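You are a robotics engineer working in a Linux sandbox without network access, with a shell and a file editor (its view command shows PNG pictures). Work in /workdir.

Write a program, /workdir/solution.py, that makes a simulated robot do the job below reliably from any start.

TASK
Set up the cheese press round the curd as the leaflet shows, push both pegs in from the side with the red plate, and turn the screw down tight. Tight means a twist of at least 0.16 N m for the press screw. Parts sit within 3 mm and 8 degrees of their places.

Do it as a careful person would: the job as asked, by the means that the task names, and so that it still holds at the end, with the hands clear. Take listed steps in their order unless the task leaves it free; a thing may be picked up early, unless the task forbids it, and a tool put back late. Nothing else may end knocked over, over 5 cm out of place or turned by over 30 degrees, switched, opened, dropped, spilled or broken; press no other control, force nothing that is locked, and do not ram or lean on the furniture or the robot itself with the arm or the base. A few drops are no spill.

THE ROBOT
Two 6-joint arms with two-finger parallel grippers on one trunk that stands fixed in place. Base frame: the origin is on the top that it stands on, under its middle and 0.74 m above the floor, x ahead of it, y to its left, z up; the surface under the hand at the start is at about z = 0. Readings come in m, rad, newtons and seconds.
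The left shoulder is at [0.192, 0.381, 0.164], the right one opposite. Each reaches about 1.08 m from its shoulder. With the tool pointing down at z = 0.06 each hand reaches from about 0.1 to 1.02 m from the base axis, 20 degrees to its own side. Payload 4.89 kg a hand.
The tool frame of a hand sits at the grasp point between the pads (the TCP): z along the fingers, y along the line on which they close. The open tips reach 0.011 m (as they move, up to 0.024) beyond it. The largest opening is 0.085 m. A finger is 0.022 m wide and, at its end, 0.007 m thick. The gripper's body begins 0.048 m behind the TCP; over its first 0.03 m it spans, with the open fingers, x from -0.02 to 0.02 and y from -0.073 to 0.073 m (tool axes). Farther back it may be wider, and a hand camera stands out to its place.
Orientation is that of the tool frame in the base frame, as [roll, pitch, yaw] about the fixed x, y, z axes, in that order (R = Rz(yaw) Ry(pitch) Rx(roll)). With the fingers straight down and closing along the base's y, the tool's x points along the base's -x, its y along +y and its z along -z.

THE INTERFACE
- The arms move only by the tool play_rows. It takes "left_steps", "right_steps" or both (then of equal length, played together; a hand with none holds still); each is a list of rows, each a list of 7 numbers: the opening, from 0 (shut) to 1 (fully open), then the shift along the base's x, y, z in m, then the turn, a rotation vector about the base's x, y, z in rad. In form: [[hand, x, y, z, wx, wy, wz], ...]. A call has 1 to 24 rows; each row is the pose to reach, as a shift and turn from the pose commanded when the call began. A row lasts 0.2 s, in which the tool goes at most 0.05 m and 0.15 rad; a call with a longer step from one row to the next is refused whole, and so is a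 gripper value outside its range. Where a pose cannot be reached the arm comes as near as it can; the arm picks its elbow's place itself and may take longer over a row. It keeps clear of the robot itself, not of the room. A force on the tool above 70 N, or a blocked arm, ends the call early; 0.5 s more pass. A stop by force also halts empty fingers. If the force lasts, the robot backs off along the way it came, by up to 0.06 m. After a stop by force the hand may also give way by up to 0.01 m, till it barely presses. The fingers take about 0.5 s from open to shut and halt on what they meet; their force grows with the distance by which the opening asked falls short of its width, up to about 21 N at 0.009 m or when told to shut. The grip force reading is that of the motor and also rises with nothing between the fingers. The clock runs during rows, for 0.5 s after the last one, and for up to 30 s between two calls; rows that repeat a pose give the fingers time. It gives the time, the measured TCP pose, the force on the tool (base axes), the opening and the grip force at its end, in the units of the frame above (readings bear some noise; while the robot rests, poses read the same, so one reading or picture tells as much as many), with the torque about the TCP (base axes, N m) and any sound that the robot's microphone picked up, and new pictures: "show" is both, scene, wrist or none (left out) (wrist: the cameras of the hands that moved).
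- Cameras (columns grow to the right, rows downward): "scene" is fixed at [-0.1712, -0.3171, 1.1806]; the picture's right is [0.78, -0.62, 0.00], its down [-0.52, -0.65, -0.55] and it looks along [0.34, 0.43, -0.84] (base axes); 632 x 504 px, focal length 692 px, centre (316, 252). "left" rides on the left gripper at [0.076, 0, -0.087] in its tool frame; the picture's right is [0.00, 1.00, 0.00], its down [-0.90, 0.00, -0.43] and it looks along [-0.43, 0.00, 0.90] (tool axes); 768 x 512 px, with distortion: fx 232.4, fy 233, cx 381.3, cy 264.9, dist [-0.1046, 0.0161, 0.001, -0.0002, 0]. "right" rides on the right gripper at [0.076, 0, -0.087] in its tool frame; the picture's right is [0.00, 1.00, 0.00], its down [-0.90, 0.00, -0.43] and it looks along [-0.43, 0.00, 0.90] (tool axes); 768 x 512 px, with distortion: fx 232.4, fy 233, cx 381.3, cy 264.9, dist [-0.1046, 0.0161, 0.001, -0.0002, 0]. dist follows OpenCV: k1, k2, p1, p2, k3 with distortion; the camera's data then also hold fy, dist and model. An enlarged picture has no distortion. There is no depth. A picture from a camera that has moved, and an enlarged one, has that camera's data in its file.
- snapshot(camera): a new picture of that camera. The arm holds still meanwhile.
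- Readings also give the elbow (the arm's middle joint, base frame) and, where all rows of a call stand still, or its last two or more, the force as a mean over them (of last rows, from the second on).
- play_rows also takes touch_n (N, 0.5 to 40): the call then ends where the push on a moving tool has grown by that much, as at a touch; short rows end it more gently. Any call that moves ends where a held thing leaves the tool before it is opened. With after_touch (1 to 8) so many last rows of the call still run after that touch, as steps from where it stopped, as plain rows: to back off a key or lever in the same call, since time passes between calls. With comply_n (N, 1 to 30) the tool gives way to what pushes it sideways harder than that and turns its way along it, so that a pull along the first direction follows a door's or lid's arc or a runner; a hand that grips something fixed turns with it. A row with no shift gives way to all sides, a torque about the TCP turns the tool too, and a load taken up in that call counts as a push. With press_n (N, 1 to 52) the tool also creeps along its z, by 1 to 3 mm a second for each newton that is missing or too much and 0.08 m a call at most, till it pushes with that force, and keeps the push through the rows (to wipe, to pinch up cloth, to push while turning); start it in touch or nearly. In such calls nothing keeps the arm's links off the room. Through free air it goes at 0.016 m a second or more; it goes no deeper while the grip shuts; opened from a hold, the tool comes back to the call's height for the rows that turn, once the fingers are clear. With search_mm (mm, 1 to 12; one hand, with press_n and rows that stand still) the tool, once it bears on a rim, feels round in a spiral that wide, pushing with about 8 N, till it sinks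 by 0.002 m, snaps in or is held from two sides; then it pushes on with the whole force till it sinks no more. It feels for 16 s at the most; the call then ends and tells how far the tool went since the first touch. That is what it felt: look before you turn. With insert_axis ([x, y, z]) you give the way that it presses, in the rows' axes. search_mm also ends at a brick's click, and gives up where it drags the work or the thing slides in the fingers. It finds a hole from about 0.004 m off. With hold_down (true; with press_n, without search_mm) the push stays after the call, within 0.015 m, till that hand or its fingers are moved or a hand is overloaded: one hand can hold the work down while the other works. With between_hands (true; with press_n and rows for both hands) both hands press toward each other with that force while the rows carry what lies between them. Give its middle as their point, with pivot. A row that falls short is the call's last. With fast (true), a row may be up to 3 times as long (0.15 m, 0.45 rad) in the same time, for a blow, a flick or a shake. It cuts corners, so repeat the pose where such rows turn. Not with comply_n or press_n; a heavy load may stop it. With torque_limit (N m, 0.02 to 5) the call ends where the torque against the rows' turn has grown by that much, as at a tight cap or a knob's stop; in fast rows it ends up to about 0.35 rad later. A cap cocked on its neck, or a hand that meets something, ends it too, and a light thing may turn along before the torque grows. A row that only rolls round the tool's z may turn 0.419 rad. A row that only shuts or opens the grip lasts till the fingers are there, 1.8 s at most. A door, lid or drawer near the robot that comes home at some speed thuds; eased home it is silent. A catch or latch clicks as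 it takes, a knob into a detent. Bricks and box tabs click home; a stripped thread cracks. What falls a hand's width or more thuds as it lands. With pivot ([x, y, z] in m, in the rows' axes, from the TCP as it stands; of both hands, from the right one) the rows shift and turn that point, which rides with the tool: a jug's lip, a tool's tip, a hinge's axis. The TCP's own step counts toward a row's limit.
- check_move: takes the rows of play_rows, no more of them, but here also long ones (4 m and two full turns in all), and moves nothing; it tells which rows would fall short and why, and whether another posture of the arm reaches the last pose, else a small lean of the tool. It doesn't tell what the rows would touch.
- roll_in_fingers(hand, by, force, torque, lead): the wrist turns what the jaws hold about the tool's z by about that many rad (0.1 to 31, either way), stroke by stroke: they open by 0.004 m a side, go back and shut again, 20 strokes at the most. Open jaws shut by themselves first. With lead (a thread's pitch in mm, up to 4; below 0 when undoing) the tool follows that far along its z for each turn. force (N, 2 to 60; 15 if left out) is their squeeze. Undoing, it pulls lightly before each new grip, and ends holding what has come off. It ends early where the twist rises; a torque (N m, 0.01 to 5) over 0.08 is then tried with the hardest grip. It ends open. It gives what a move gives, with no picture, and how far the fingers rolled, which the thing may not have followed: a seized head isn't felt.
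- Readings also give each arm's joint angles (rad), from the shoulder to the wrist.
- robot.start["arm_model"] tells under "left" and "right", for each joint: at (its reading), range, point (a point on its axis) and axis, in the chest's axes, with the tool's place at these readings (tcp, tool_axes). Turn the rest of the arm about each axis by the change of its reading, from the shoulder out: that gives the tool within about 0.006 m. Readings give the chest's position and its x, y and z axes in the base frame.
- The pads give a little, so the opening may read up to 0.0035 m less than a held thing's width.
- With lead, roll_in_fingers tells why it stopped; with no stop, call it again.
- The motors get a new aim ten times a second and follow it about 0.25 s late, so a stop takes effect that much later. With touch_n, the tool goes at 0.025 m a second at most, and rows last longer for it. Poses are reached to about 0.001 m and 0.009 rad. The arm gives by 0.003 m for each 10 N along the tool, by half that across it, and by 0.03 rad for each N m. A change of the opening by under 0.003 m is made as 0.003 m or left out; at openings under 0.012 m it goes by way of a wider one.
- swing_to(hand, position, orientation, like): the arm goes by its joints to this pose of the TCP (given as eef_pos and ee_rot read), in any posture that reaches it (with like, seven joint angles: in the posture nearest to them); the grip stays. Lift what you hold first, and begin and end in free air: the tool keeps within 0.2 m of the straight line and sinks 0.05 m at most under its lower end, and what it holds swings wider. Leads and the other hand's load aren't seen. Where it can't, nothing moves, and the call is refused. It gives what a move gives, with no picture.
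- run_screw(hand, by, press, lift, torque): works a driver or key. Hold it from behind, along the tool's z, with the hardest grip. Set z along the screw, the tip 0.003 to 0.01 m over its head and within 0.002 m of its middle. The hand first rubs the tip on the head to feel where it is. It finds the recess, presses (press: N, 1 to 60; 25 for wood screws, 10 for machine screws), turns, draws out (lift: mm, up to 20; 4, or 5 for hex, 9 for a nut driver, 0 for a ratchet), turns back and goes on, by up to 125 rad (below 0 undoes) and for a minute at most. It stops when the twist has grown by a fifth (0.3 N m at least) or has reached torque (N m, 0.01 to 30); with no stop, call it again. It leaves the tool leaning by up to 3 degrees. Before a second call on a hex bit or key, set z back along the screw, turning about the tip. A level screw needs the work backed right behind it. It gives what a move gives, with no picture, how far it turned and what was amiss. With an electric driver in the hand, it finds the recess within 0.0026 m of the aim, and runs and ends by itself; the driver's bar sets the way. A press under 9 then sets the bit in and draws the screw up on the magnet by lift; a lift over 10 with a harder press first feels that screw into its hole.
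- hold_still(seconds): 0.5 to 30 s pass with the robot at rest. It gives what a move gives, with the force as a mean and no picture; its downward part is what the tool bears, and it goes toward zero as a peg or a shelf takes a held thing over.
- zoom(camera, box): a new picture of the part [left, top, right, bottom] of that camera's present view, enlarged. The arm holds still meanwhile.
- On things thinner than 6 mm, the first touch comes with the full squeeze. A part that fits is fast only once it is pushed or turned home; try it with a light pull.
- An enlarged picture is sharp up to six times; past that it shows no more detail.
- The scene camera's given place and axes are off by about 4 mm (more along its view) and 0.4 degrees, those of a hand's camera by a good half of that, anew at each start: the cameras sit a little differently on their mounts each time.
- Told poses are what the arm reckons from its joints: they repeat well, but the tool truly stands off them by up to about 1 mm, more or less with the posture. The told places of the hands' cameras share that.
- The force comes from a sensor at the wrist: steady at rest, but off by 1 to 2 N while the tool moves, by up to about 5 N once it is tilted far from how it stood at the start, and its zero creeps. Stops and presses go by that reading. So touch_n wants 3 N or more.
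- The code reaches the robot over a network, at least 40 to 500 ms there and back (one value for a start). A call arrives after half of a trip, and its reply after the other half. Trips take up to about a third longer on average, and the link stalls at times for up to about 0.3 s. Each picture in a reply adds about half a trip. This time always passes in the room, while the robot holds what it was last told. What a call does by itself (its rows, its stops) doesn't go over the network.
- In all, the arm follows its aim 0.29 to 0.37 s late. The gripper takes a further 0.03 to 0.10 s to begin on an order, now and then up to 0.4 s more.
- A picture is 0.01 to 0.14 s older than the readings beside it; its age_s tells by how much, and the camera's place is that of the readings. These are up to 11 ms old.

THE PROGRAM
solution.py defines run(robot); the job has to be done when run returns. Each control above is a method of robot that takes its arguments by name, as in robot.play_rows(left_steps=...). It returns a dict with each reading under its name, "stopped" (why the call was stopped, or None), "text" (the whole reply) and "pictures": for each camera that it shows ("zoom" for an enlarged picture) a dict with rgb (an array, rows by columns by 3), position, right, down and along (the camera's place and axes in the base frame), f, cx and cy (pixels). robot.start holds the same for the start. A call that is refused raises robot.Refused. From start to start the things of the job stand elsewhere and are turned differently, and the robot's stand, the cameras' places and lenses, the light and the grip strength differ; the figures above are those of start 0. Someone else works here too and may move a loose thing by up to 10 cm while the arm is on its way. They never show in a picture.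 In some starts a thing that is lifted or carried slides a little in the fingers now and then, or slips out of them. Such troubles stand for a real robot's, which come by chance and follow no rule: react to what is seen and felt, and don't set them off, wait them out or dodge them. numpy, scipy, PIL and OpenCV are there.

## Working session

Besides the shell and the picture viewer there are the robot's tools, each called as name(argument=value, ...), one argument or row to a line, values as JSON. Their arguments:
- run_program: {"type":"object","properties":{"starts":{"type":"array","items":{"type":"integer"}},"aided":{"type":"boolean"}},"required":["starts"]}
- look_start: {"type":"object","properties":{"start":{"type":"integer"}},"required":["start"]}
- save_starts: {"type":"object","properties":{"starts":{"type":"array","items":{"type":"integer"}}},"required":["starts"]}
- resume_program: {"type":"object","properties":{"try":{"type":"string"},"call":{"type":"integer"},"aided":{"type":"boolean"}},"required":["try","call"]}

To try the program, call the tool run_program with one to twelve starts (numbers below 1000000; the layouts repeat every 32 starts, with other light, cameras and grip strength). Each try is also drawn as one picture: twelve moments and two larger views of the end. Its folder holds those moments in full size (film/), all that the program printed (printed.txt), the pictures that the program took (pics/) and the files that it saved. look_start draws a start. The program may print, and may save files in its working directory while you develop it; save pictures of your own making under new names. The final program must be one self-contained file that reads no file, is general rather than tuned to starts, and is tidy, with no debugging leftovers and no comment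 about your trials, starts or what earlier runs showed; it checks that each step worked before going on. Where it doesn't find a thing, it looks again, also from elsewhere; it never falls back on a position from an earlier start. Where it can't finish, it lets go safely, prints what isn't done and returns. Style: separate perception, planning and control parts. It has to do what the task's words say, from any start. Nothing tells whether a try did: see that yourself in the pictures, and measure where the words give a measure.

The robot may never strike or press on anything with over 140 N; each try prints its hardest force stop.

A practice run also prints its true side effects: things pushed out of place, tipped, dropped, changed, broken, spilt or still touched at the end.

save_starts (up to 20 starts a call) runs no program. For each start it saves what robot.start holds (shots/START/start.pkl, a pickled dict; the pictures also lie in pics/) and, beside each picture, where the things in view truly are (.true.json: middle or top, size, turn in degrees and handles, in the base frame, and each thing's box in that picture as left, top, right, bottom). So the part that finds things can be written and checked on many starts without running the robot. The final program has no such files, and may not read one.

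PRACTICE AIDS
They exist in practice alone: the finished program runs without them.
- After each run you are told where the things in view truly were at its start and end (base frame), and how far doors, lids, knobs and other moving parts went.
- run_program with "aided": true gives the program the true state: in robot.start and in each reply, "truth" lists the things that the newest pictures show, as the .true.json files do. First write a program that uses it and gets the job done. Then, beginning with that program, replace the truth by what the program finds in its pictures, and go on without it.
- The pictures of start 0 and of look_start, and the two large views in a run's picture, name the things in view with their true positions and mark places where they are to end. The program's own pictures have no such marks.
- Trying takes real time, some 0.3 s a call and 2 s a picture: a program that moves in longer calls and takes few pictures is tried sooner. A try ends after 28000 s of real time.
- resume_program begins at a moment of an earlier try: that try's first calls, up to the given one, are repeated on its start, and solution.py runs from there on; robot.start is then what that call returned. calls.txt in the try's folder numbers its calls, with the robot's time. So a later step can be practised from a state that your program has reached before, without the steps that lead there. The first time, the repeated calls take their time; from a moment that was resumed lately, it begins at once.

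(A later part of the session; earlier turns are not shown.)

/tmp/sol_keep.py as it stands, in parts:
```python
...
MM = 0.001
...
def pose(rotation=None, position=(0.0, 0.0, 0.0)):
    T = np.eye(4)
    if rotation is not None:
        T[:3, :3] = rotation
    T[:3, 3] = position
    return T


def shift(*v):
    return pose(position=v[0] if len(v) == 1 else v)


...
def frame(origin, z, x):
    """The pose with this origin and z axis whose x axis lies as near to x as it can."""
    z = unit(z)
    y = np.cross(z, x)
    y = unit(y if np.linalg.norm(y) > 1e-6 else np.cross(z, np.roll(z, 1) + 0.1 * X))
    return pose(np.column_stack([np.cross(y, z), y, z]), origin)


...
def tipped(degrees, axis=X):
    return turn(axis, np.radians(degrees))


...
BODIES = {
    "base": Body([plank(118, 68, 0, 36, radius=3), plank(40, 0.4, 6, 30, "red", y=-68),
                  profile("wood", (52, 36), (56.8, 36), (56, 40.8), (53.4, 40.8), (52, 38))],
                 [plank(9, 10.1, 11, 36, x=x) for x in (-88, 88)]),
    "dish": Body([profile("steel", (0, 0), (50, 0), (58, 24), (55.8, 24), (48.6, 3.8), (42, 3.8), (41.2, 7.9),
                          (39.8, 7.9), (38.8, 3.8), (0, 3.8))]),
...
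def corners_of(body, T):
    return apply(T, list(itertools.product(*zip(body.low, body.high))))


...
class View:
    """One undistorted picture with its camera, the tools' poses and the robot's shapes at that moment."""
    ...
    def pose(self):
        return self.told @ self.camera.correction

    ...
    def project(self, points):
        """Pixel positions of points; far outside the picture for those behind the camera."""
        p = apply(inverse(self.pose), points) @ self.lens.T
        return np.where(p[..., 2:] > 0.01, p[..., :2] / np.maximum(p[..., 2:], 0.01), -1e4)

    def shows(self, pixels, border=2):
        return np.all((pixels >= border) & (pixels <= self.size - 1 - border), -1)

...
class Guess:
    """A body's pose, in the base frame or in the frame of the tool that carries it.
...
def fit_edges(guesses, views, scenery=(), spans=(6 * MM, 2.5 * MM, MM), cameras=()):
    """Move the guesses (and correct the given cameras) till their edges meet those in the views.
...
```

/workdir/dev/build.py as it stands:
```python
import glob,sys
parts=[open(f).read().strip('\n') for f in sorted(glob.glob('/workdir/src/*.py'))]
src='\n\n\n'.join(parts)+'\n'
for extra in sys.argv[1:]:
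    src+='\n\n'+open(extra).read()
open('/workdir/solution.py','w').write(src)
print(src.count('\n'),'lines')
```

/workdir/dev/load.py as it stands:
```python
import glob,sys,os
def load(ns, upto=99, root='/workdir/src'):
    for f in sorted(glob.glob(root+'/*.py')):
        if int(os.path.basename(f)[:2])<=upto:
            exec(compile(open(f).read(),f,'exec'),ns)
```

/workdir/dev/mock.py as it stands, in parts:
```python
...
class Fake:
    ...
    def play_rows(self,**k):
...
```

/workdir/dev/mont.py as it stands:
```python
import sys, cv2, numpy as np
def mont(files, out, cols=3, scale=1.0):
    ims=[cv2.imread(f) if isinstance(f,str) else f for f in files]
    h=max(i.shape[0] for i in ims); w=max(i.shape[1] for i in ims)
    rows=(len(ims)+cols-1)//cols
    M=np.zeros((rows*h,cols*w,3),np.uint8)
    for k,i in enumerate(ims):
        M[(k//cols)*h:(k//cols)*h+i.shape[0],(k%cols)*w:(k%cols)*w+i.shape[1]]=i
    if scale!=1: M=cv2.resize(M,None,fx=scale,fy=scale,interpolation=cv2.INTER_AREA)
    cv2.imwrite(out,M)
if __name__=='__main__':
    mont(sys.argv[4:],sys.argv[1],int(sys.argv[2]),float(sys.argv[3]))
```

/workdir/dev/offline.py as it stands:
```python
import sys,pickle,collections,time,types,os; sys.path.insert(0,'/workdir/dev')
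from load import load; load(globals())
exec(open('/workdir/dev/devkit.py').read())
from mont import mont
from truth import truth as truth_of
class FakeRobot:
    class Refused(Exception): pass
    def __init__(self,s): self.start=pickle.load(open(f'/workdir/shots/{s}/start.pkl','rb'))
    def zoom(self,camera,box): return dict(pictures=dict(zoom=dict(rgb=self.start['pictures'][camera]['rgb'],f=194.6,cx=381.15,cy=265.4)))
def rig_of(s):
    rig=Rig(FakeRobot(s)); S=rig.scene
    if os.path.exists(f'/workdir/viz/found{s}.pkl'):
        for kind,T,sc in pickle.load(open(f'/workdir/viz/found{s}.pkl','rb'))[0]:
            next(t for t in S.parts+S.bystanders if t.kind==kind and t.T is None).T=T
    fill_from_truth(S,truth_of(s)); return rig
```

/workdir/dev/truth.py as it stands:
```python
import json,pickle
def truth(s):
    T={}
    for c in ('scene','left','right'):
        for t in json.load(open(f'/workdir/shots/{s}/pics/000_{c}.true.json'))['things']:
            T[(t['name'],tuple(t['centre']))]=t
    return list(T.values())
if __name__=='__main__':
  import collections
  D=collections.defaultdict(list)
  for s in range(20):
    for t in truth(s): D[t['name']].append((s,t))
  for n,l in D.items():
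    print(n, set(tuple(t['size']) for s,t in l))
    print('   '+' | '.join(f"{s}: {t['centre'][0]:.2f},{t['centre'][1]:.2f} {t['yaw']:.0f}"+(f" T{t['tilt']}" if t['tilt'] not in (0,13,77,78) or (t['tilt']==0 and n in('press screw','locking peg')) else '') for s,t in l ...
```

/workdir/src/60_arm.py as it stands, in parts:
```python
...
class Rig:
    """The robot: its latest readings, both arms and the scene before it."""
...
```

View /workdir/runs/045_start137/film.png

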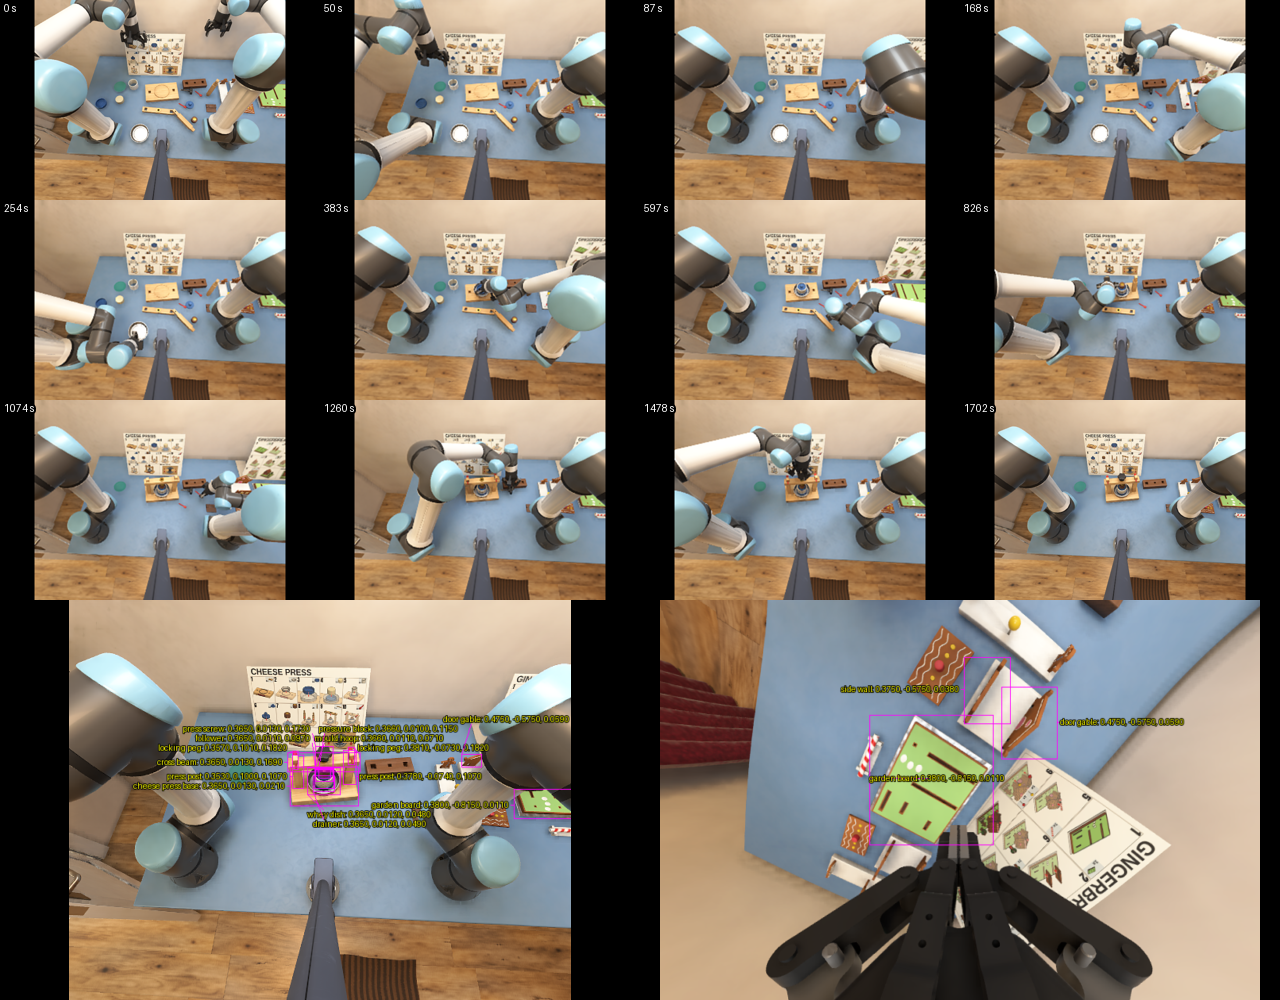

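```bash
cd /workdir; sed -n 110,243p src/30_camera.py; grep -n "^def \|^class " src/34_finder.py; sed -n '/^def resting_guess/,/^def fit_held/p' src/34_finder.py; sed -n '/^def fit_held/,/^def [a-z_]*(/p' src/34_finder.py
```

```text
class Guess:
    """A body's pose, in the base frame or in the frame of the tool that carries it.

    `doubt` holds the spreads of its shift and turn along the axes of `pivot`."""

    def __init__(self, body, T, doubt, pivot=None, carrier=None):
        self.body, self.T, self.carrier = body, T, carrier
        self.doubt = np.asarray(doubt, float)
        self.pivot = shift(apply(T, body.middle)) if pivot is None else pivot
        self.moved = np.zeros(6)
        self.support, self.seen = 0.0, 0.0

    def carried(self, view, T):
        return view.tools[self.carrier] @ T if self.carrier else T

    def move(self, step):
        self.T = self.pivot @ shift(step[:3]) @ turn(step[3:]) @ inverse(self.pivot) @ self.T
        self.pivot = self.pivot @ shift(step[:3])
        self.moved += step


Probes = namedtuple("Probes", "point slope weight scale offsets strength")


def probe_edges(view, body, T, screens, span):
    """Look for edges in the picture, up to `span` to each side of the body's visible outline."""
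    outline = body.outline(apply(inverse(T), view.eye))
    point, tangent, normal = apply(T, outline.point), outline.tangent @ T[:3, :3].T, outline.normal @ T[:3, :3].T
    keep = view.shows(view.project(point), 4)
    keep[keep] = ~hidden(point[keep] + 0.3 * MM * normal[keep], view.eye, [(body, T)] + screens)
    if keep.sum() < 4:
        return None
    point, tangent, weight = point[keep], tangent[keep], outline.weight[keep]
    pixel = view.project(point)
    motion = np.stack([(view.project(point + 1e-5 * axis) - pixel) / 1e-5 for axis in np.eye(3)], -1)
    along = np.einsum("nij,nj->ni", motion, tangent)
    across = unit(along)[:, ::-1] * [1, -1]
    slope = np.einsum("ni,nij->nj", across, motion)
    scale = np.linalg.norm(slope, axis=1)
    weight = weight * np.clip(np.linalg.norm(along, axis=1) / scale, 0, 1)

    reach = max(span * np.median(scale), 4.0)
    stride = max(reach / 24, 0.5)
    ticks = np.arange(-int(reach / stride) - 2, int(reach / stride) + 3) * stride
    rung = unit(along) * max(stride, min(0.4 * MM * np.median(scale), 2.5))
    ladders = np.vstack([(pixel + k * rung)[:, None] + ticks[:, None] * across[:, None] for k in (-1, 0, 1)])
    profile = np.log(view.colours_at(ladders, max(stride, 0.7)).reshape(3, len(pixel), -1, 3).mean(0) + 25)
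    change = (profile[:, 2:] - profile[:, :-2]) / (2 * stride) * max(stride, 1.0)
    bright = change.mean(-1)
    contrast = np.sqrt(bright ** 2 + 3 * np.sum((change - bright[..., None]) ** 2, -1))
    before, here, after = contrast[:, :-2], contrast[:, 1:-1], contrast[:, 2:]
    peaks = np.where((here > before) & (here >= after), here, 0)
    best = np.argsort(-peaks, axis=1)[:, :6]
    before, here, after, peaks = (np.take_along_axis(a, best, 1) for a in (before, here, after, peaks))
    offsets = ticks[2:-2][best] + stride * np.clip(0.5 * (after - before) / (2 * here - before - after + 1e-9), -1, 1)
    strength = peaks ** 2 / (peaks ** 2 + 0.025 ** 2) * np.sqrt(peaks / (peaks.max(1, keepdims=True) + 1e-9))
    return Probes(point, slope, weight, scale * outline.roughness[keep], offsets, strength)


def twist_slopes(probes, pivot):
    """How each probe's edge moves in the picture with a shift and turn along the pivot's axes."""
    lever = np.cross(probes.point - pivot[:3, 3], probes.slope)
    return np.hstack([probes.slope @ pivot[:3, :3], lever @ pivot[:3, :3]])


def fit_edges(guesses, views, scenery=(), spans=(6 * MM, 2.5 * MM, MM), cameras=()):
    """Move the guesses (and correct the given cameras) till their edges meet those in the views.

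    Each guess is left with `support`, the share of its outline that was found."""
    doubt = np.concatenate([g.doubt for g in guesses] + [c.doubt for c in cameras])
    corrected = np.zeros(6 * len(cameras))
    for span in spans:
        found, rows, owner = [], [], []
        for view, (i, guess) in itertools.product(views, enumerate(guesses)):
            screens = [(g.body, g.carried(view, g.T)) for g in guesses if g is not guess] + list(scenery) + view.screens
            probes = probe_edges(view, guess.body, guess.carried(view, guess.T), screens, span)
            if probes is not None:
                row = np.zeros((len(probes.point), len(doubt)))
                row[:, 6 * i:6 * i + 6] = twist_slopes(probes, guess.carried(view, guess.pivot))
                if view.camera in cameras:
                    column = 6 * (len(guesses) + cameras.index(view.camera))
                    row[:, column:column + 6] = -twist_slopes(probes, view.pose)
                found.append(probes)
                rows.append(row)
                owner += [i] * len(row)
        if not found:
            for guess in guesses:
                guess.support = guess.seen = 0.0
            return guesses
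        probes, slopes, owner = join(found), np.vstack(rows), np.array(owner)
        moved = np.concatenate([g.moved for g in guesses] + [corrected])
        noise = np.hypot(0.4 * MM * probes.scale, 1.0)
        step = np.zeros(len(doubt))
        for width in np.geomspace(0.6 * span, 0.15 * span, 14):
            sigma = np.maximum(width * probes.scale, 0.9)
            share = probes.strength * np.exp(-0.5 * ((probes.offsets - (slopes @ step)[:, None]) / sigma[:, None]) ** 2)
            total = share.sum(1)
            target = np.sum(share * probes.offsets, 1) / (total + 1e-12)
            weight = probes.weight * total / (total + 0.15) / (noise ** 2 + sigma ** 2)
            step = np.linalg.solve((slopes.T * weight) @ slopes + np.diag(doubt ** -2),
                                   slopes.T @ (weight * target) - moved * doubt ** -2)
        miss = np.abs(probes.offsets - (slopes @ step)[:, None]) / np.maximum(0.5 * MM * probes.scale, 1.2)[:, None]
        met = np.max(np.minimum(1.5 * probes.strength, 1) * np.exp(-0.5 * miss ** 4), 1)
        for i, guess in enumerate(guesses):
            guess.move(step[6 * i:6 * i + 6])
            weight = probes.weight[owner == i]
            guess.seen = weight.sum()
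            guess.support = float(weight @ met[owner == i] / (guess.seen + 5))
        corrected += step[6 * len(guesses):]
        for camera, change in zip(cameras, step[6 * len(guesses):].reshape(-1, 6)):
            camera.correction = camera.correction @ shift(change[:3]) @ turn(change[3:])
    return guesses


def colour_votes(kind, T, view, scenery):
    """For the points of a thing's surface that a view should show: their colours, and how well the view agrees."""
    points, normals, colours = skin_of(kind)
    points, normals = apply(T, points), normals @ T[:3, :3].T
    pixels = view.project(points)
    shown = view.shows(pixels) & (np.sum(normals * unit(view.eye - points), 1) > 0.25) & colours.astype(bool)
    shown[shown] = ~hidden(points[shown] + MM * normals[shown], view.eye, [(BODIES[kind], T)] + scenery + view.screens)
    columns, rows = np.round(pixels[shown]).astype(int).T
    tints, colours = view.tints[rows, columns], colours[shown]
    votes = np.zeros(len(colours))
    for colour in set(colours):
        votes[colours == colour] = likeness(tints[colours == colour], colour)
    return colours, votes


def colour_match(kind, T, views, scenery):
    """The share of a thing's surface that has the right colour in the views."""
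    votes = np.concatenate([[]] + [colour_votes(kind, T, view, scenery)[1] for view in views])
    return votes.sum() / (len(votes) + 2)
11:def silhouette(view, sighting, grow=2):
22:def unexplained(view, known):
32:class Layers:
80:def template_of(kind, rest):
94:def candidates(layers, kind, rest, count):
120:def resting_guess(kind, T, spread=0.01, give=1.0):
136:def nearest_views(views, kind, T, scenery, count=5):
151:def judge(kind, guess, views, scenery, spans):
159:def settle(kind, T, views, scenery, spread=0.01, give=1.0):
165:def best_of(sightings):
169:def unless_bettered(sighting, others, margin=0.02):
174:def track(kind, T, views, scenery, spread, give=1.0):
180:def fit_held(kind, poses, tool, gap, views, scenery):
208:def polish(sighting, views, scenery):
222:def red_plate_seen(T, views, scenery):
235:def overlap(a, b):
244:def find_things(views, wanted, known, low, high, least, propped=None):
265:def map_table(views, known, low, high, cell):
def resting_guess(kind, T, spread=0.01, give=1.0):
    """A guess that a thing is about here and rests as it does now; `give` loosens its height and lean."""
    if not leans(kind, T):
        T = levelled(kind, T)
    if abs(lowest_point(kind, T)) < 3 * MM:
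        T = shift(-lowest_point(kind, T) * Z) @ T
    body, axis = BODIES[kind], T[:3, 2]
    middle = apply(T, body.middle)
    if abs(axis[2]) > 0.9:
        spin = 1e-4 if kind not in FOLDS and kind != "screw" else 0.2
        lean = 1e-5 if kind == "base" else 0.004 * give
        return Guess(body, T, [spread, spread, 0.7 * MM * give, lean, lean, spin], shift(*middle[:2], lowest_point(kind, T)))
    roll = 0.3 if kind == "screw" else 0.004 * give
    return Guess(body, T, [0.7 * MM * give, spread, spread, 0.2, 0.008 * give, roll], frame(middle, axis, Z))


def nearest_views(views, kind, T, scenery, count=5):
    """The views that show a thing best."""
    points = apply(T, skin_of(kind)[0][::len(skin_of(kind)[0]) // 12])

    def merit(view):
        pixels = view.project(points)
        shown = view.shows(pixels, 5) & (np.linalg.norm(points - view.eye, axis=1) < 0.8)
        shown[shown] = view.unscreened[tuple(pixels[shown].astype(int).T[::-1])] > 0
        shown[shown] = ~hidden(points[shown], view.eye, scenery)
        return shown.mean() ** 2 * view.lens[0, 0] / np.linalg.norm(view.eye - points.mean(0)) * (shown.mean() > 0.3)

    merits = np.array([merit(view) for view in views])
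    return [views[i] for i in np.argsort(-merits)[:count] if merits[i] > 0]


def judge(kind, guess, views, scenery, spans):
    """Fits a guess to the views; the score tells how well the thing's edges and colours then agree."""
    if not views:
        return Sighting(kind, guess.T)
    fit_edges([guess], views, scenery, spans)
    return Sighting(kind, guess.T, guess.support * colour_match(kind, guess.T, views, scenery) ** 0.5, guess.support)


def settle(kind, T, views, scenery, spread=0.01, give=1.0):
    """Fits a resting thing to the views, from a pose that is off by about `spread`."""
    spans = (7 * MM, 3 * MM, 1.5 * MM) if spread > 5 * MM else (2 * spread + MM, 2 * MM, MM)
    return judge(kind, resting_guess(kind, T, spread, give), views, scenery, spans)


def best_of(sightings):
    return max(sightings, key=lambda sighting: sighting.score)


def unless_bettered(sighting, others, margin=0.02):
    """A sighting, or the best of the others if that is clearly better."""
    return best_of([sighting] + [other for other in others if other.score > sighting.score + margin])


def track(kind, T, views, scenery, spread, give=1.0):
    """Fits a resting thing that most likely is still where it was."""
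    stayed = judge(kind, resting_guess(kind, T, spread, give), views, scenery, (1.5 * MM, MM))
    return unless_bettered(stayed, [settle(kind, T, views, scenery, spread, give)])


def fit_held(kind, poses, tool, gap, views, scenery):
def fit_held(kind, poses, tool, gap, views, scenery):
    """Fits a held part from the poses it has had, first that in which it was taken; it may have slid or swung since."""
    pads = tool @ shift(0, 0, 0.01)
    doubt = np.array([2 * MM, 0.5 * MM, MM, 0.008, 0.04, 0.02])
    squeeze = tool @ np.diag([1, max((gap + PAD_GIVE) / CURD_WIDTH, 0.8) if kind == "curd" else 1, 1, 1]) @ inverse(tool)

    def fit(start, loose=1.0, spans=(4 * MM, 2 * MM, MM)):
        sighting = judge(kind, Guess(BODIES[kind], squeeze @ start, loose * doubt, pads), views, scenery, spans)
        P = inverse(squeeze) @ sighting.T
        return sighting._replace(T=frame(P[:3, 3], P[:3, 2], P[:3, 0]))

    def merit(sighting):
        """A screw that has swung by a turn or two of its thread looks much the same, so it is believed to only on clear evidence."""
        return sighting.score - 15 * min(distance(sighting.T, poses[0]), 6 * MM) * (kind == "screw")

    found = [fit(T) for T in poses]
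    if kind == "screw":
        found += [fit(T @ tipped(degrees, Z), spans=spans) for T in poses for degrees in (0, 15, 30, 45)
                  for spans in ((1.5 * MM, MM), (3 * MM, 1.5 * MM, MM))]
    best = max(found, key=merit)
    if best.score < SURE:
        slides = [shift(MM * np.array(v)) for v in ((0, 0, 0), (0, 0, 6), (0, 0, 13), (7, 0, 0), (-7, 0, 0))]
        swings = [turn(Y, angle) for angle in (0.07, -0.07, 0.16, -0.16, 0.3, -0.3)]
        others = [best_of(fit(pads @ slip @ inverse(pads) @ T, 3.0, (7 * MM, 3 * MM)) for slip in slides + swings) for T in poses]
        best = unless_bettered(best, [fit(other.T) for other in others], 0.05)
    return best


def polish(sighting, views, scenery):
```

```bash
cd /workdir; cat > /tmp/t6.py <<'EOF'
# fit base+stack in the raw pictures of an unspied run
exec(open('/workdir/dev/offline.py').read())
import glob, json
d='/workdir/runs/'+sys.argv[1]; bx,by,yaw=map(float,sys.argv[2:5]); lo=int(sys.argv[5])
rig=Rig(FakeRobot(0)); cam=rig.arms[0].camera
B=shift(bx,by,0)@tipped(yaw,Z)
H={'dish':36,'drainer':39.8,'hoop':44.8,'block':102.1}
for p in sorted(glob.glob(d+'/pics/*_zoom.png'),key=lambda p:int(os.path.basename(p).split('_')[0])):
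    n=int(os.path.basename(p).split('_')[0])
    if n<lo: continue
    j=json.load(open(p[:-4]+'.json')); told=pose(np.column_stack([j['right'],j['down'],j['along']]),j['position']); told=frame(told[:3,3],told[:3,2],told[:3,0])
    v=View(dict(rgb=cv2.imread(p)[...,::-1],**j),cam,told,{},[])
    if v.shows(v.project(corners_of(BODIES['base'],B))).mean()<0.7 or np.linalg.norm(v.eye-B[:3,3])>0.45: continue
    g=[Guess(BODIES['base'],B,[.004,.004,.002,1e-5,1e-5,.02])]
    fit_edges(g,[v],[],(6*MM,3*MM,1.5*MM,MM)); T=g[0].T
    gs={k:Guess(BODIES[k],T@shift(0,0,h*MM),[.002,.002,.0002,1e-3,1e-3,1e-5]) for k,h in H.items()}
    out=[]
    for k,x in gs.items():
        fit_edges([x],[v],[(BODIES['base'],T)]+[(y.body,y.T) for y in gs.values() if y is not x],(3*MM,1.5*MM,MM))
        out.append(f"{k} {np.round((x.T[:2,3]-T[:2,3])*1000,1)} {x.support:.2f}" if x.support>0.35 else '-')
    print(n,f'f{j["f"]:.0f} base {np.round(T[:3,3]*1000,1)} {g[0].support:.2f}',*out,sep=' | ')
EOF
python /tmp/t6.py 045_start137 0.366 0.013 98 90
```

```text
112 | f275 base [370.   13.1   1.2] 0.51 | dish [-1.6 -1.4] 0.36 | drainer [ 1.4 -0.1] 0.44 | - | block [ 1.5 -3. ] 0.37
113 | f260 base [370.1  13.2   1.1] 0.52 | dish [-1.7 -1.4] 0.36 | drainer [ 1.4 -0.3] 0.46 | - | block [ 1.8 -3.1] 0.38
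117 | f248 base [370.5  13.3   1.4] 0.59 | dish [-1.2  0.1] 0.38 | - | - | block [0.  2.2] 0.41
118 | f260 base [370.5  13.4   1.4] 0.59 | dish [-1.3  0.2] 0.36 | - | - | block [0.  2.3] 0.42
146 | f275 base [3.70e+02 1.39e+01 3.00e-01] 0.67 | dish [-0.   0.1] 0.84 | drainer [-0.4 -0.2] 0.41 | hoop [-2.2 -2.4] 0.53 | block [ 0.8 -0.9] 0.57
147 | f260 base [3.699e+02 1.390e+01 3.000e-01] 0.68 | dish [0.  0.1] 0.83 | drainer [-1.9 -1.3] 0.43 | hoop [1.4 0.6] 0.48 | block [-0.5  0.4] 0.49
150 | f245 base [3.701e+02 1.380e+01 3.000e-01] 0.69 | dish [0.  0.1] 0.81 | drainer [-0.3 -0.4] 0.63 | hoop [-1.7 -2.7] 0.42 | block [-0.3 -0.2] 0.46
151 | f260 base [3.701e+02 1.370e+01 3.000e-01] 0.67 | dish [0.  0.2] 0.80 | drainer [-0.1 -0.6] 0.61 | hoop [-1.5 -2.3] 0.40 | -
178 | f297 base [369.5  14.3   1. ] 0.47 | dish [ 0.3 -0.1] 0.82 | drainer [-0.2 -0.9] 0.76 | hoop [-2.1  0.7] 0.40 | -
181 | f266 base [369.7  14.4   1.1] 0.50 | dish [0.3 0.1] 0.79 | drainer [-0.2 -0.5] 0.74 | hoop [ 1.4 -1.5] 0.40 | -
208 | f325 base [ 3.689e+02  1.370e+01 -1.000e-01] 0.54 | dish [ 0.3 -0.1] 0.83 | drainer [-0.3 -0.7] 0.84 | hoop [-0.3 -0.7] 0.50 | -
211 | f313 base [368.7  13.7  -0. ] 0.56 | dish [ 0.4 -0.2] 0.84 | drainer [-0.1 -0.8] 0.82 | hoop [-0.5 -1.3] 0.44 | block [-1.  -0.3] 0.48
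236 | f355 base [369.6  14.4   1.1] 0.51 | dish [ 0.3 -0. ] 0.81 | drainer [ 0.3 -0.2] 0.74 | hoop [0.8 0.2] 0.54 | block [ 1.9 -0.7] 0.43
239 | f323 base [369.6  14.4   0.8] 0.52 | dish [ 0.2 -0. ] 0.83 | drainer [ 0.3 -0.2] 0.75 | hoop [0.7 0.2] 0.57 | block [0.3 1.5] 0.42
263 | f409 base [ 3.675e+02  1.290e+01 -3.000e-01] 0.62 | dish [ 0.2 -0.1] 0.71 | drainer [ 0.1 -0.3] 0.85 | hoop [ 0.4 -0.2] 0.67 | block [-1.  -0.9] 0.41
266 | f372 base [367.3  13.1  -0.4] 0.60 | dish [ 0.2 -0.2] 0.73 | drainer [ 0.1 -0.4] 0.83 | hoop [ 0.5 -0.2] 0.65 | block [-1.3  1.2] 0.55
288 | f638 base [367.6  13.9  -0. ] 0.58 | dish [ 0.2 -0.4] 0.59 | drainer [ 0.4 -1.6] 0.54 | hoop [-0.6  0.2] 0.42 | block [ 1.8 -0.6] 0.47
291 | f640 base [367.7  13.9   0. ] 0.60 | dish [ 0.3 -0.6] 0.62 | drainer [-0.1 -0.9] 0.55 | hoop [ 1.  -0.6] 0.36 | block [ 1.1 -1.5] 0.48
321 | f197 base [367.7  15.    1.1] 0.55 | dish [-0.3 -0.1] 0.79 | drainer [-0.3 -0.4] 0.80 | hoop [0.4 0.1] 0.65 | block [-0.8  0.6] 0.74
322 | f260 base [366.9  14.7   1.3] 0.52 | dish [0.3 0.3] 0.82 | drainer [ 0.1 -0.1] 0.85 | hoop [0.5 0.6] 0.69 | block [-0.5  1.1] 0.70
340 | f201 base [366.5  15.3   1.1] 0.55 | dish [ 0.  -0.2] 0.76 | drainer [ 0.1 -0.5] 0.80 | hoop [ 0.4 -0.1] 0.67 | block [-0.5  0.4] 0.79
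358 | f203 base [366.4  15.5   0.7] 0.55 | dish [-0.6 -0.8] 0.79 | drainer [-0.5 -1.5] 0.76 | hoop [-0.3 -1.8] 0.62 | block [-0.4 -2.8] 0.71
359 | f260 base [365.8  15.1   0.7] 0.53 | dish [ 0.1 -0.5] 0.83 | drainer [ 0.2 -1.2] 0.82 | hoop [ 1.2 -1.4] 0.64 | block [ 0.  -2.5] 0.67
367 | f201 base [365.7  15.7   1.1] 0.54 | dish [-0.  -0.7] 0.77 | drainer [ 0.1 -1.3] 0.77 | hoop [ 0.3 -1.8] 0.68 | block [-0.3 -2.6] 0.77
371 | f203 base [365.8  15.5   1.2] 0.54 | dish [-0.  -0.4] 0.79 | drainer [ 0.  -1.1] 0.77 | hoop [ 0.1 -1.6] 0.67 | block [-0.3 -2.3] 0.62
372 | f260 base [365.6  15.5   1.1] 0.53 | dish [ 0.1 -0.5] 0.83 | drainer [ 0.1 -1.2] 0.81 | hoop [ 0.5 -1.4] 0.62 | block [-0.2 -2.3] 0.65
398 | f452 base [365.9  12.7   0.8] 0.60 | dish [ 0.2 -0.2] 0.66 | drainer [-0.2 -1.1] 0.78 | hoop [ 0.1 -1.9] 0.58 | block [ 0.4 -2.2] 0.92
400 | f538 base [365.7  13.2   2.3] 0.55 | dish [-0.1 -0.7] 0.84 | drainer [-0.1 -1.5] 0.86 | hoop [ 0.  -1.9] 0.70 | block [-0.1 -2.7] 0.83
405 | f441 base [365.8  13.2  -1.3] 0.54 | dish [-0.4 -1.7] 0.75 | drainer [-0.  -2.2] 0.81 | hoop [ 0.3 -2.4] 0.59 | block [-0.1 -3.7] 0.93
409 | f543 base [365.7  13.2   2.3] 0.57 | dish [-0.  -0.5] 0.84 | drainer [-0.  -1.4] 0.84 | hoop [ 0.1 -1.8] 0.72 | block [-0.1 -2.6] 0.83
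426 | f509 base [3.681e+02 1.370e+01 1.000e-01] 0.63 | dish [ 0.  -0.8] 0.91 | drainer [-0.1 -1.3] 0.87 | hoop [ 0.2 -2. ] 0.76 | block [ 0. -3.] 0.93
429 | f508 base [368.4  13.7  -0. ] 0.62 | dish [-0.  -0.9] 0.90 | drainer [-0.2 -1.4] 0.86 | hoop [ 0.1 -2.1] 0.75 | block [-0.1 -3.1] 0.93
442 | f260 base [367.9  13.1   1.8] 0.47 | dish [ 0.  -0.6] 0.67 | drainer [-0.3 -0.8] 0.78 | hoop [-0.8 -1.2] 0.85 | -
449 | f216 base [369.7  13.2   0.6] 0.49 | dish [-0.5 -1.1] 0.79 | drainer [-0.7 -1.7] 0.77 | hoop [-1.  -1.9] 0.59 | block [-0.8 -3. ] 0.78
452 | f217 base [368.3  17.6   2.7] 0.37 | - | - | - | -
453 | f228 base [368.2  17.8   2.6] 0.36 | - | - | - | -
455 | f217 base [368.9  14.2   3.7] 0.36 | - | - | - | -
456 | f228 base [368.1  18.2   3.9] 0.37 | - | - | - | -
463 | f340 base [369.   14.3   2. ] 0.48 | dish [ 0.1 -0.6] 0.51 | drainer [-0.3  2. ] 0.37 | hoop [ 0.2 -1.1] 0.37 | -
479 | f612 base [3.643e+02 1.190e+01 2.000e-01] 0.61 | dish [ 1.1 -0.7] 0.87 | drainer [ 0.8 -1.3] 0.84 | hoop [ 0.9 -1.8] 0.72 | block [ 0.1 -0.5] 0.48
482 | f558 base [3.647e+02 1.210e+01 1.000e-01] 0.59 | dish [ 0.7 -0.7] 0.86 | drainer [ 0.6 -1.3] 0.85 | hoop [ 0.7 -1.9] 0.72 | block [ 1.2 -2.8] 0.91
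516 | f720 base [ 3.65e+02  1.18e+01 -2.00e-01] 0.62 | dish [ 0.7 -0.6] 0.76 | drainer [ 0.5 -1.1] 0.83 | hoop [ 0.9 -1.6] 0.75 | block [ 1.2 -2.9] 0.74
519 | f649 base [ 3.65e+02  1.18e+01 -3.00e-01] 0.65 | dish [ 0.6 -0.6] 0.82 | drainer [ 0.4 -1.1] 0.85 | hoop [ 0.7 -1.6] 0.76 | block [ 0.9 -2.8] 0.85
525 | f715 base [ 3.65e+02  1.17e+01 -3.00e-01] 0.61 | dish [ 0.7 -0.6] 0.77 | drainer [ 0.5 -1.1] 0.78 | hoop [ 0.8 -1.5] 0.73 | block [ 1.2 -2.8] 0.73
528 | f648 base [365.   11.7   0. ] 0.64 | dish [ 0.6 -0.6] 0.81 | drainer [ 0.4 -1.1] 0.87 | hoop [ 0.8 -1.6] 0.79 | block [ 1.1 -2.8] 0.83
592 | f423 base [366.2   9.7   1.9] 0.49 | dish [-0.6  2.8] 0.58 | - | hoop [-0.4  1. ] 0.42 | block [0.5 2.2] 0.35
692 | f506 base [365.4  11.4   1.3] 0.39 | dish [-0.2  2.2] 0.54 | drainer [0.  1.9] 0.61 | hoop [-0.   1.5] 0.37 | block [0.  0.3] 0.46
```

```bash
cd /workdir/runs/045_start137; sed -n 300,395p calls.txt | tr '\n' ';' | sed 's/ s play_rows/p/g; s/ s zoom/z/g'; python ../../dev/mont.py /workdir/viz/a.png 3 0.62 pics/{316,317,320,321,322,326,339,340,344,353,354,358}_zoom.png; cat pics/326_zoom.json pics/344_zoom.json pics/358_zoom.json
```

```text
300 755.7p;301 756.1z;302 756.7z;303 757.8z;304 764.4p;305 767.5p;306 769.3p;307 771.2p;308 774.6p;309 776.1p;310 776.5z;311 777.1z;312 778.0z;313 784.7p;314 785.1z;315 785.7z;316 786.7z;317 793.5p;318 795.6p;319 798.9p;320 800.8p;321 804.4p;322 805.9p;323 806.3z;324 806.9z;325 808.0z;326 814.8p;327 815.2z;328 815.8z;329 816.8z;330 823.9p;331 826.1p;332 829.0p;333 831.0p;334 834.5p;335 839.4p;336 845.2p;337 850.4p;338 852.2p;339 854.4p;340 856.4p;341 860.9p;342 861.3z;343 864.0p;344 864.5z;345 871.2p;346 877.0p;347 881.1p;348 881.6z;349 887.4p;350 891.5p;351 891.8z;352 903.3p;353 903.6z;354 906.4p;355 906.8z;356 912.6p;357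 918.1p;358 920.7p;359 921.2z;360 927.0p;361 932.4p;362 935.3p;363 935.7z;364 950.6p;365 952.2p;366 958.5p;367 960.7p;368 961.1z;369 963.2p;370 963.6z;371 965.3p;372 968.3p;373 970.1p;374 972.2p;375 974.1p;376 974.5z;377 978.5p;378 978.9z;379 979.5z;380 981.8p;381 982.2z;382 982.9z;383 984.9p;384 989.2p;385 991.0p;386 993.3p;387 995.4p;388 995.7z;389 1002.3p;390 1004.1p;391 1010.1p;392 1011.5p;393 1012.0z;394 1014.2p;395 1014.5z;{"position": [0.2327, 0.0833, 0.1958], "right": [-0.1314, 0.9913, 0.0065], "down": [0.3275, 0.0372, 0.9441], "along": [0.9357, 0.1262, -0.3295], "f": 202.3, "cx": 396.5, "cy": 275.3, "age_s": 0.103}{"position": [0.2303, 0.0828, 0.1733], "right": [-0.1337, 0.9911, -0.0012], "down": [0.3077, 0.0426, 0.9505], "along": [0.942, 0.1266, -0.3106], "f": 204.0, "cx": 399.7, "cy": 277.5, "age_s": 0.094}{"position": [0.2282, 0.0823, 0.172], "right": [-0.1379, 0.9905, 0.0069], "down": [0.3103, 0.0366, 0.9499], "along": [0.9406, 0.1332, -0.3125], "f": 202.9, "cx": 397.5, "cy": 275.9, "age_s": 0.118}
```

View /workdir/viz/a.png

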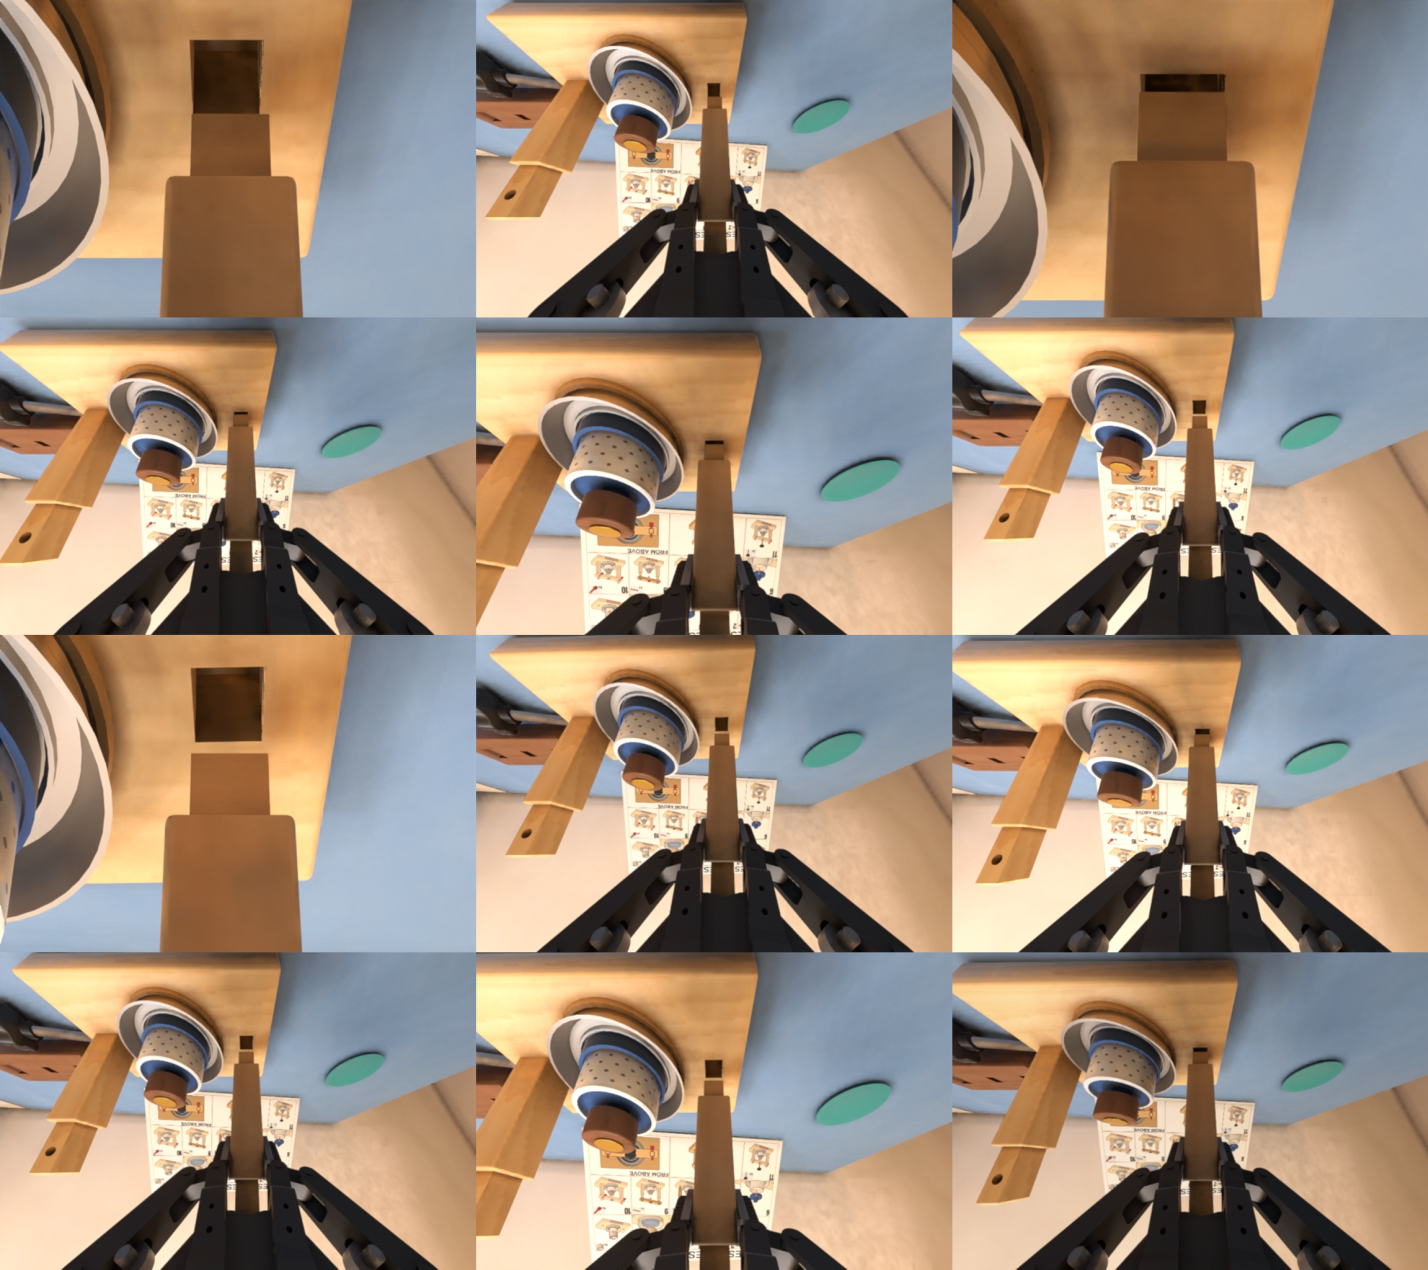

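```bash
cd /workdir; cat > solution.py <<'EOF'
import numpy as np
def show(r, tag):
    print(tag, r['left_eef_pos'], r['left_force'], r['left_moment'], r['left_finger_gap'], r.get('stopped'))
def truth(robot):
    r = robot.snapshot(camera='left')
    for t in r['truth']:
        if any(k in t['name'] for k in ('base', 'post', 'block', 'dish')) and 'holder' not in t['name']: print('    ', {k: v for k, v in t.items() if k not in ('box', 'size')})
def run(robot):
    s = robot.start; show(s, 'start'); print(s['left_ee_rot']); truth(robot)
    o = 0.0
    for k in range(5):
        r = robot.play_rows(left_steps=[[o, 0, 0, 0.003, 0, 0, 0]] * 3); show(r, k); truth(robot)
EOF
```

```text
(no output)
```

resume_program(
  try="045_start137",
  call=307,
  aided=true,
)

```text
start 137: the program ran to its end; ended at 783 s after 11 calls; force stops 0; side effects: cp post1 is still touched; picture: runs/046_start137/film.png
truly, at the start (base frame, m): cheese press base middle [0.367, 0.013, 0.021], turned 98.0 degrees; press post middle [0.367, -0.33, 0.096], turned 55.0 degrees; locking peg middle [0.272, -0.138, 0.006], turned -7.0 degrees; press post middle [0.158, -0.138, 0.025], turned -44.0 degrees; locking peg middle [0.373, -0.261, 0.006], turned -48.0 degrees; whey dish middle [0.062, 0.141, 0.012], turned 176.0 degrees; drainer middle [0.261, 0.443, 0.009], turned 68.0 degrees; round curd middle [0.291, 0.31, 0.018], turned 54.0 degrees; mould hoop middle [0.419, 0.228, 0.026], turned -81.0 degrees; follower middle [0.279, -0.191, 0.017], turned 159.0 degrees; pressure block middle [0.167, -0.213, 0.013], turned -20.0 degrees; cross beam middle [0.22, 0.029, 0.015], turned -94.0 degrees; press screw middle [0.391, -0.171, 0.016], turned -12.0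 degrees; leaflet middle [0.624, 0.076, 0.133], turned -89.0 degrees; gingerbread man middle [0.46, -0.445, 0.045], turned -90.0 degrees; post holder middle [0.451, -0.233, 0.017], turned -83.0 degrees
truly, at the end (base frame, m): cheese press base middle [0.365, 0.013, 0.021], turned 98.0 degrees; press post middle [0.378, -0.074, 0.107], turned 98.0 degrees; locking peg middle [0.272, -0.138, 0.006], turned -8.0 degrees; press post middle [0.349, 0.1, 0.131], turned -82.0 degrees; locking peg middle [0.373, -0.261, 0.006], turned -48.0 degrees; whey dish middle [0.365, 0.013, 0.048], turned -160.0 degrees; drainer middle [0.365, 0.013, 0.049], turned -60.0 degrees; mould hoop middle [0.366, 0.013, 0.071], turned -87.0 degrees; follower middle [0.365, 0.013, 0.097], turned -178.0 degrees; pressure block middle [0.365, 0.013, 0.115], turned -27.0 degrees; cross beam middle [0.22, 0.029, 0.015], turned -94.0 degrees; press screw middle [0.391, -0.171, 0.016], turned -12.0 degrees; leaflet middle [0.624, 0.076, 0.133], turned -89.0 degrees; curd saucer middle [0.41, 0.335, 0.004], turned -90.0 degrees; door gable middle [0.475, -0.575, 0.059], turned -90.0 degrees; side wall middle [0.375, -0.575, 0.038], turned -90.0 degrees
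98.0, 'tilt': 0, 'foot_top_z': [0.0, 0.041]}
     {'name': 'press post', 'centre': [0.378, -0.074, 0.107], 'yaw': 98.0, 'tilt': 0, 'foot_top_z': [0.011, 0.202]}
     {'name': 'press post', 'centre': [0.349, 0.1, 0.123], 'yaw': -82.0, 'tilt': 2, 'foot_top_z': [0.027, 0.219]}
     {'name': 'whey dish', 'centre': [0.365, 0.013, 0.048], 'yaw': -160.0, 'tilt': 0, 'foot_top_z': [0.036, 0.06]}
     {'name': 'pressure block', 'centre': [0.365, 0.013, 0.115], 'yaw': -27.0, 'tilt': 0, 'foot_top_z': [0.102, 0.128]}
2 [0.3445, 0.0992, 0.1567] [-1.7, 1.3, -4.5] [-0.06, -0.55, -0.16] 0.0282 None
     {'name': 'cheese press base', 'centre': [0.365, 0.013, 0.021], 'yaw': 98.0, 'tilt': 0, 'foot_top_z': [0.0, 0.041]}
     {'name': 'press post', 'centre': [0.378, -0.074, 0.107], 'yaw': 98.0, 'tilt': 0, 'foot_top_z': [0.011, 0.202]}
     {'name': 'press post', 'centre': [0.349, 0.1, 0.125], 'yaw': -82.0, 'tilt': 2, 'foot_top_z': [0.029, 0.221]}
     {'name': 'whey dish', 'centre': [0.365, 0.013, 0.048], 'yaw': -160.0, 'tilt': 0, 'foot_top_z': [0.036, 0.06]}
     {'name': 'pressure block', 'centre': [0.365, 0.013, 0.115], 'yaw': -27.0, 'tilt': 0, 'foot_top_z': [0.102, 0.128]}
3 [0.3447, 0.0991, 0.1596] [-1.9, 1.5, -4.3] [-0.1, -0.53, -0.18] 0.0282 None
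     {'name': 'cheese press base', 'centre': [0.365, 0.013, 0.021], 'yaw': 98.0, 'tilt': 0, 'foot_top_z': [0.0, 0.041]}
     {'name': 'press post', 'centre': [0.378, -0.074, 0.107], 'yaw': 98.0, 'tilt': 0, 'foot_top_z': [0.011, 0.202]}
     {'name': 'press post', 'centre': [0.349, 0.1, 0.128], 'yaw': -82.0, 'tilt': 2, 'foot_top_z': [0.032, 0.224]}
     {'name': 'whey dish', 'centre': [0.365, 0.013, 0.048], 'yaw': -160.0, 'tilt': 0, 'foot_top_z': [0.036, 0.06]}
     {'name': 'pressure block', 'centre': [0.365, 0.013, 0.115], 'yaw': -27.0, 'tilt': 0, 'foot_top_z': [0.102, 0.128]}
4 [0.3447, 0.099, 0.1621] [-1.6, 1.0, -4.4] [-0.03, -0.53, -0.13] 0.0282 None
     {'name': 'cheese press base', 'centre': [0.365, 0.013, 0.021], 'yaw': 98.0, 'tilt': 0, 'foot_top_z': [0.0, 0.041]}
     {'name': 'press post', 'centre': [0.378, -0.074, 0.107], 'yaw': 98.0, 'tilt': 0, 'foot_top_z': [0.011, 0.202]}
     {'name': 'press post', 'centre': [0.349, 0.1, 0.131], 'yaw': -82.0, 'tilt': 2, 'foot_top_z': [0.035, 0.227]}
     {'name': 'whey dish', 'centre': [0.365, 0.013, 0.048], 'yaw': -160.0, 'tilt': 0, 'foot_top_z': [0.036, 0.06]}
     {'name': 'pressure block', 'centre': [0.365, 0.013, 0.115], 'yaw': -27.0, 'tilt': 0, 'foot_top_z': [0.102, 0.128]}
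```

```bash
cd /workdir; python dev/build.py; cut -c1-170 runs/046_start137/printed.txt | head -20
```

```text
3077 lines
start [0.3446, 0.099, 0.1475] [0.3, 0.9, -2.9] [-0.14, -0.67, -0.25] 0.0282 stopped in row 5 (left hand): the force on the tool changed by as much as was asked; the comma
[-3.142, 0.784, -3.004]
     {'name': 'cheese press base', 'centre': [0.366, 0.013, 0.021], 'yaw': 98.0, 'tilt': 0, 'foot_top_z': [0.0, 0.041]}
     {'name': 'press post', 'centre': [0.378, -0.074, 0.107], 'yaw': 98.0, 'tilt': 0, 'foot_top_z': [0.011, 0.202]}
     {'name': 'press post', 'centre': [0.35, 0.1, 0.116], 'yaw': -82.0, 'tilt': 3, 'foot_top_z': [0.02, 0.213]}
     {'name': 'whey dish', 'centre': [0.366, 0.013, 0.048], 'yaw': -161.0, 'tilt': 0, 'foot_top_z': [0.036, 0.06]}
     {'name': 'pressure block', 'centre': [0.366, 0.013, 0.115], 'yaw': -27.0, 'tilt': 0, 'foot_top_z': [0.102, 0.128]}
0 [0.3443, 0.0994, 0.1486] [-0.8, 1.0, -9.8] [-0.07, -0.42, 0.12] 0.0282 None
     {'name': 'cheese press base', 'centre': [0.365, 0.013, 0.021], 'yaw': 98.0, 'tilt': 0, 'foot_top_z': [0.0, 0.042]}
     {'name': 'press post', 'centre': [0.378, -0.074, 0.107], 'yaw': 98.0, 'tilt': 0, 'foot_top_z': [0.011, 0.202]}
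     {'name': 'press post', 'centre': [0.349, 0.1, 0.118], 'yaw': -82.0, 'tilt': 2, 'foot_top_z': [0.022, 0.214]}
     {'name': 'whey dish', 'centre': [0.365, 0.013, 0.049], 'yaw': -160.0, 'tilt': 0, 'foot_top_z': [0.036, 0.061]}
     {'name': 'pressure block', 'centre': [0.365, 0.013, 0.116], 'yaw': -27.0, 'tilt': 0, 'foot_top_z': [0.102, 0.129]}
1 [0.3446, 0.0991, 0.1538] [-2.1, 0.9, -4.3] [-0.03, -0.53, -0.13] 0.0282 None
     {'name': 'cheese press base', 'centre': [0.365, 0.013, 0.021], 'yaw': 98.0, 'tilt': 0, 'foot_top_z': [0.0, 0.041]}
     {'name': 'press post', 'centre': [0.378, -0.074, 0.107], 'yaw': 98.0, 'tilt': 0, 'foot_top_z': [0.011, 0.202]}
     {'name': 'press post', 'centre': [0.349, 0.1, 0.123], 'yaw': -82.0, 'tilt': 2, 'foot_top_z': [0.027, 0.219]}
     {'name': 'whey dish', 'centre': [0.365, 0.013, 0.048], 'yaw': -160.0, 'tilt': 0, 'foot_top_z': [0.036, 0.06]}
     {'name': 'pressure block', 'centre': [0.365, 0.013, 0.115], 'yaw': -27.0, 'tilt': 0, 'foot_top_z': [0.102, 0.128]}
2 [0.3445, 0.0992, 0.1567] [-1.7, 1.3, -4.5] [-0.06, -0.55, -0.16] 0.0282 None
```

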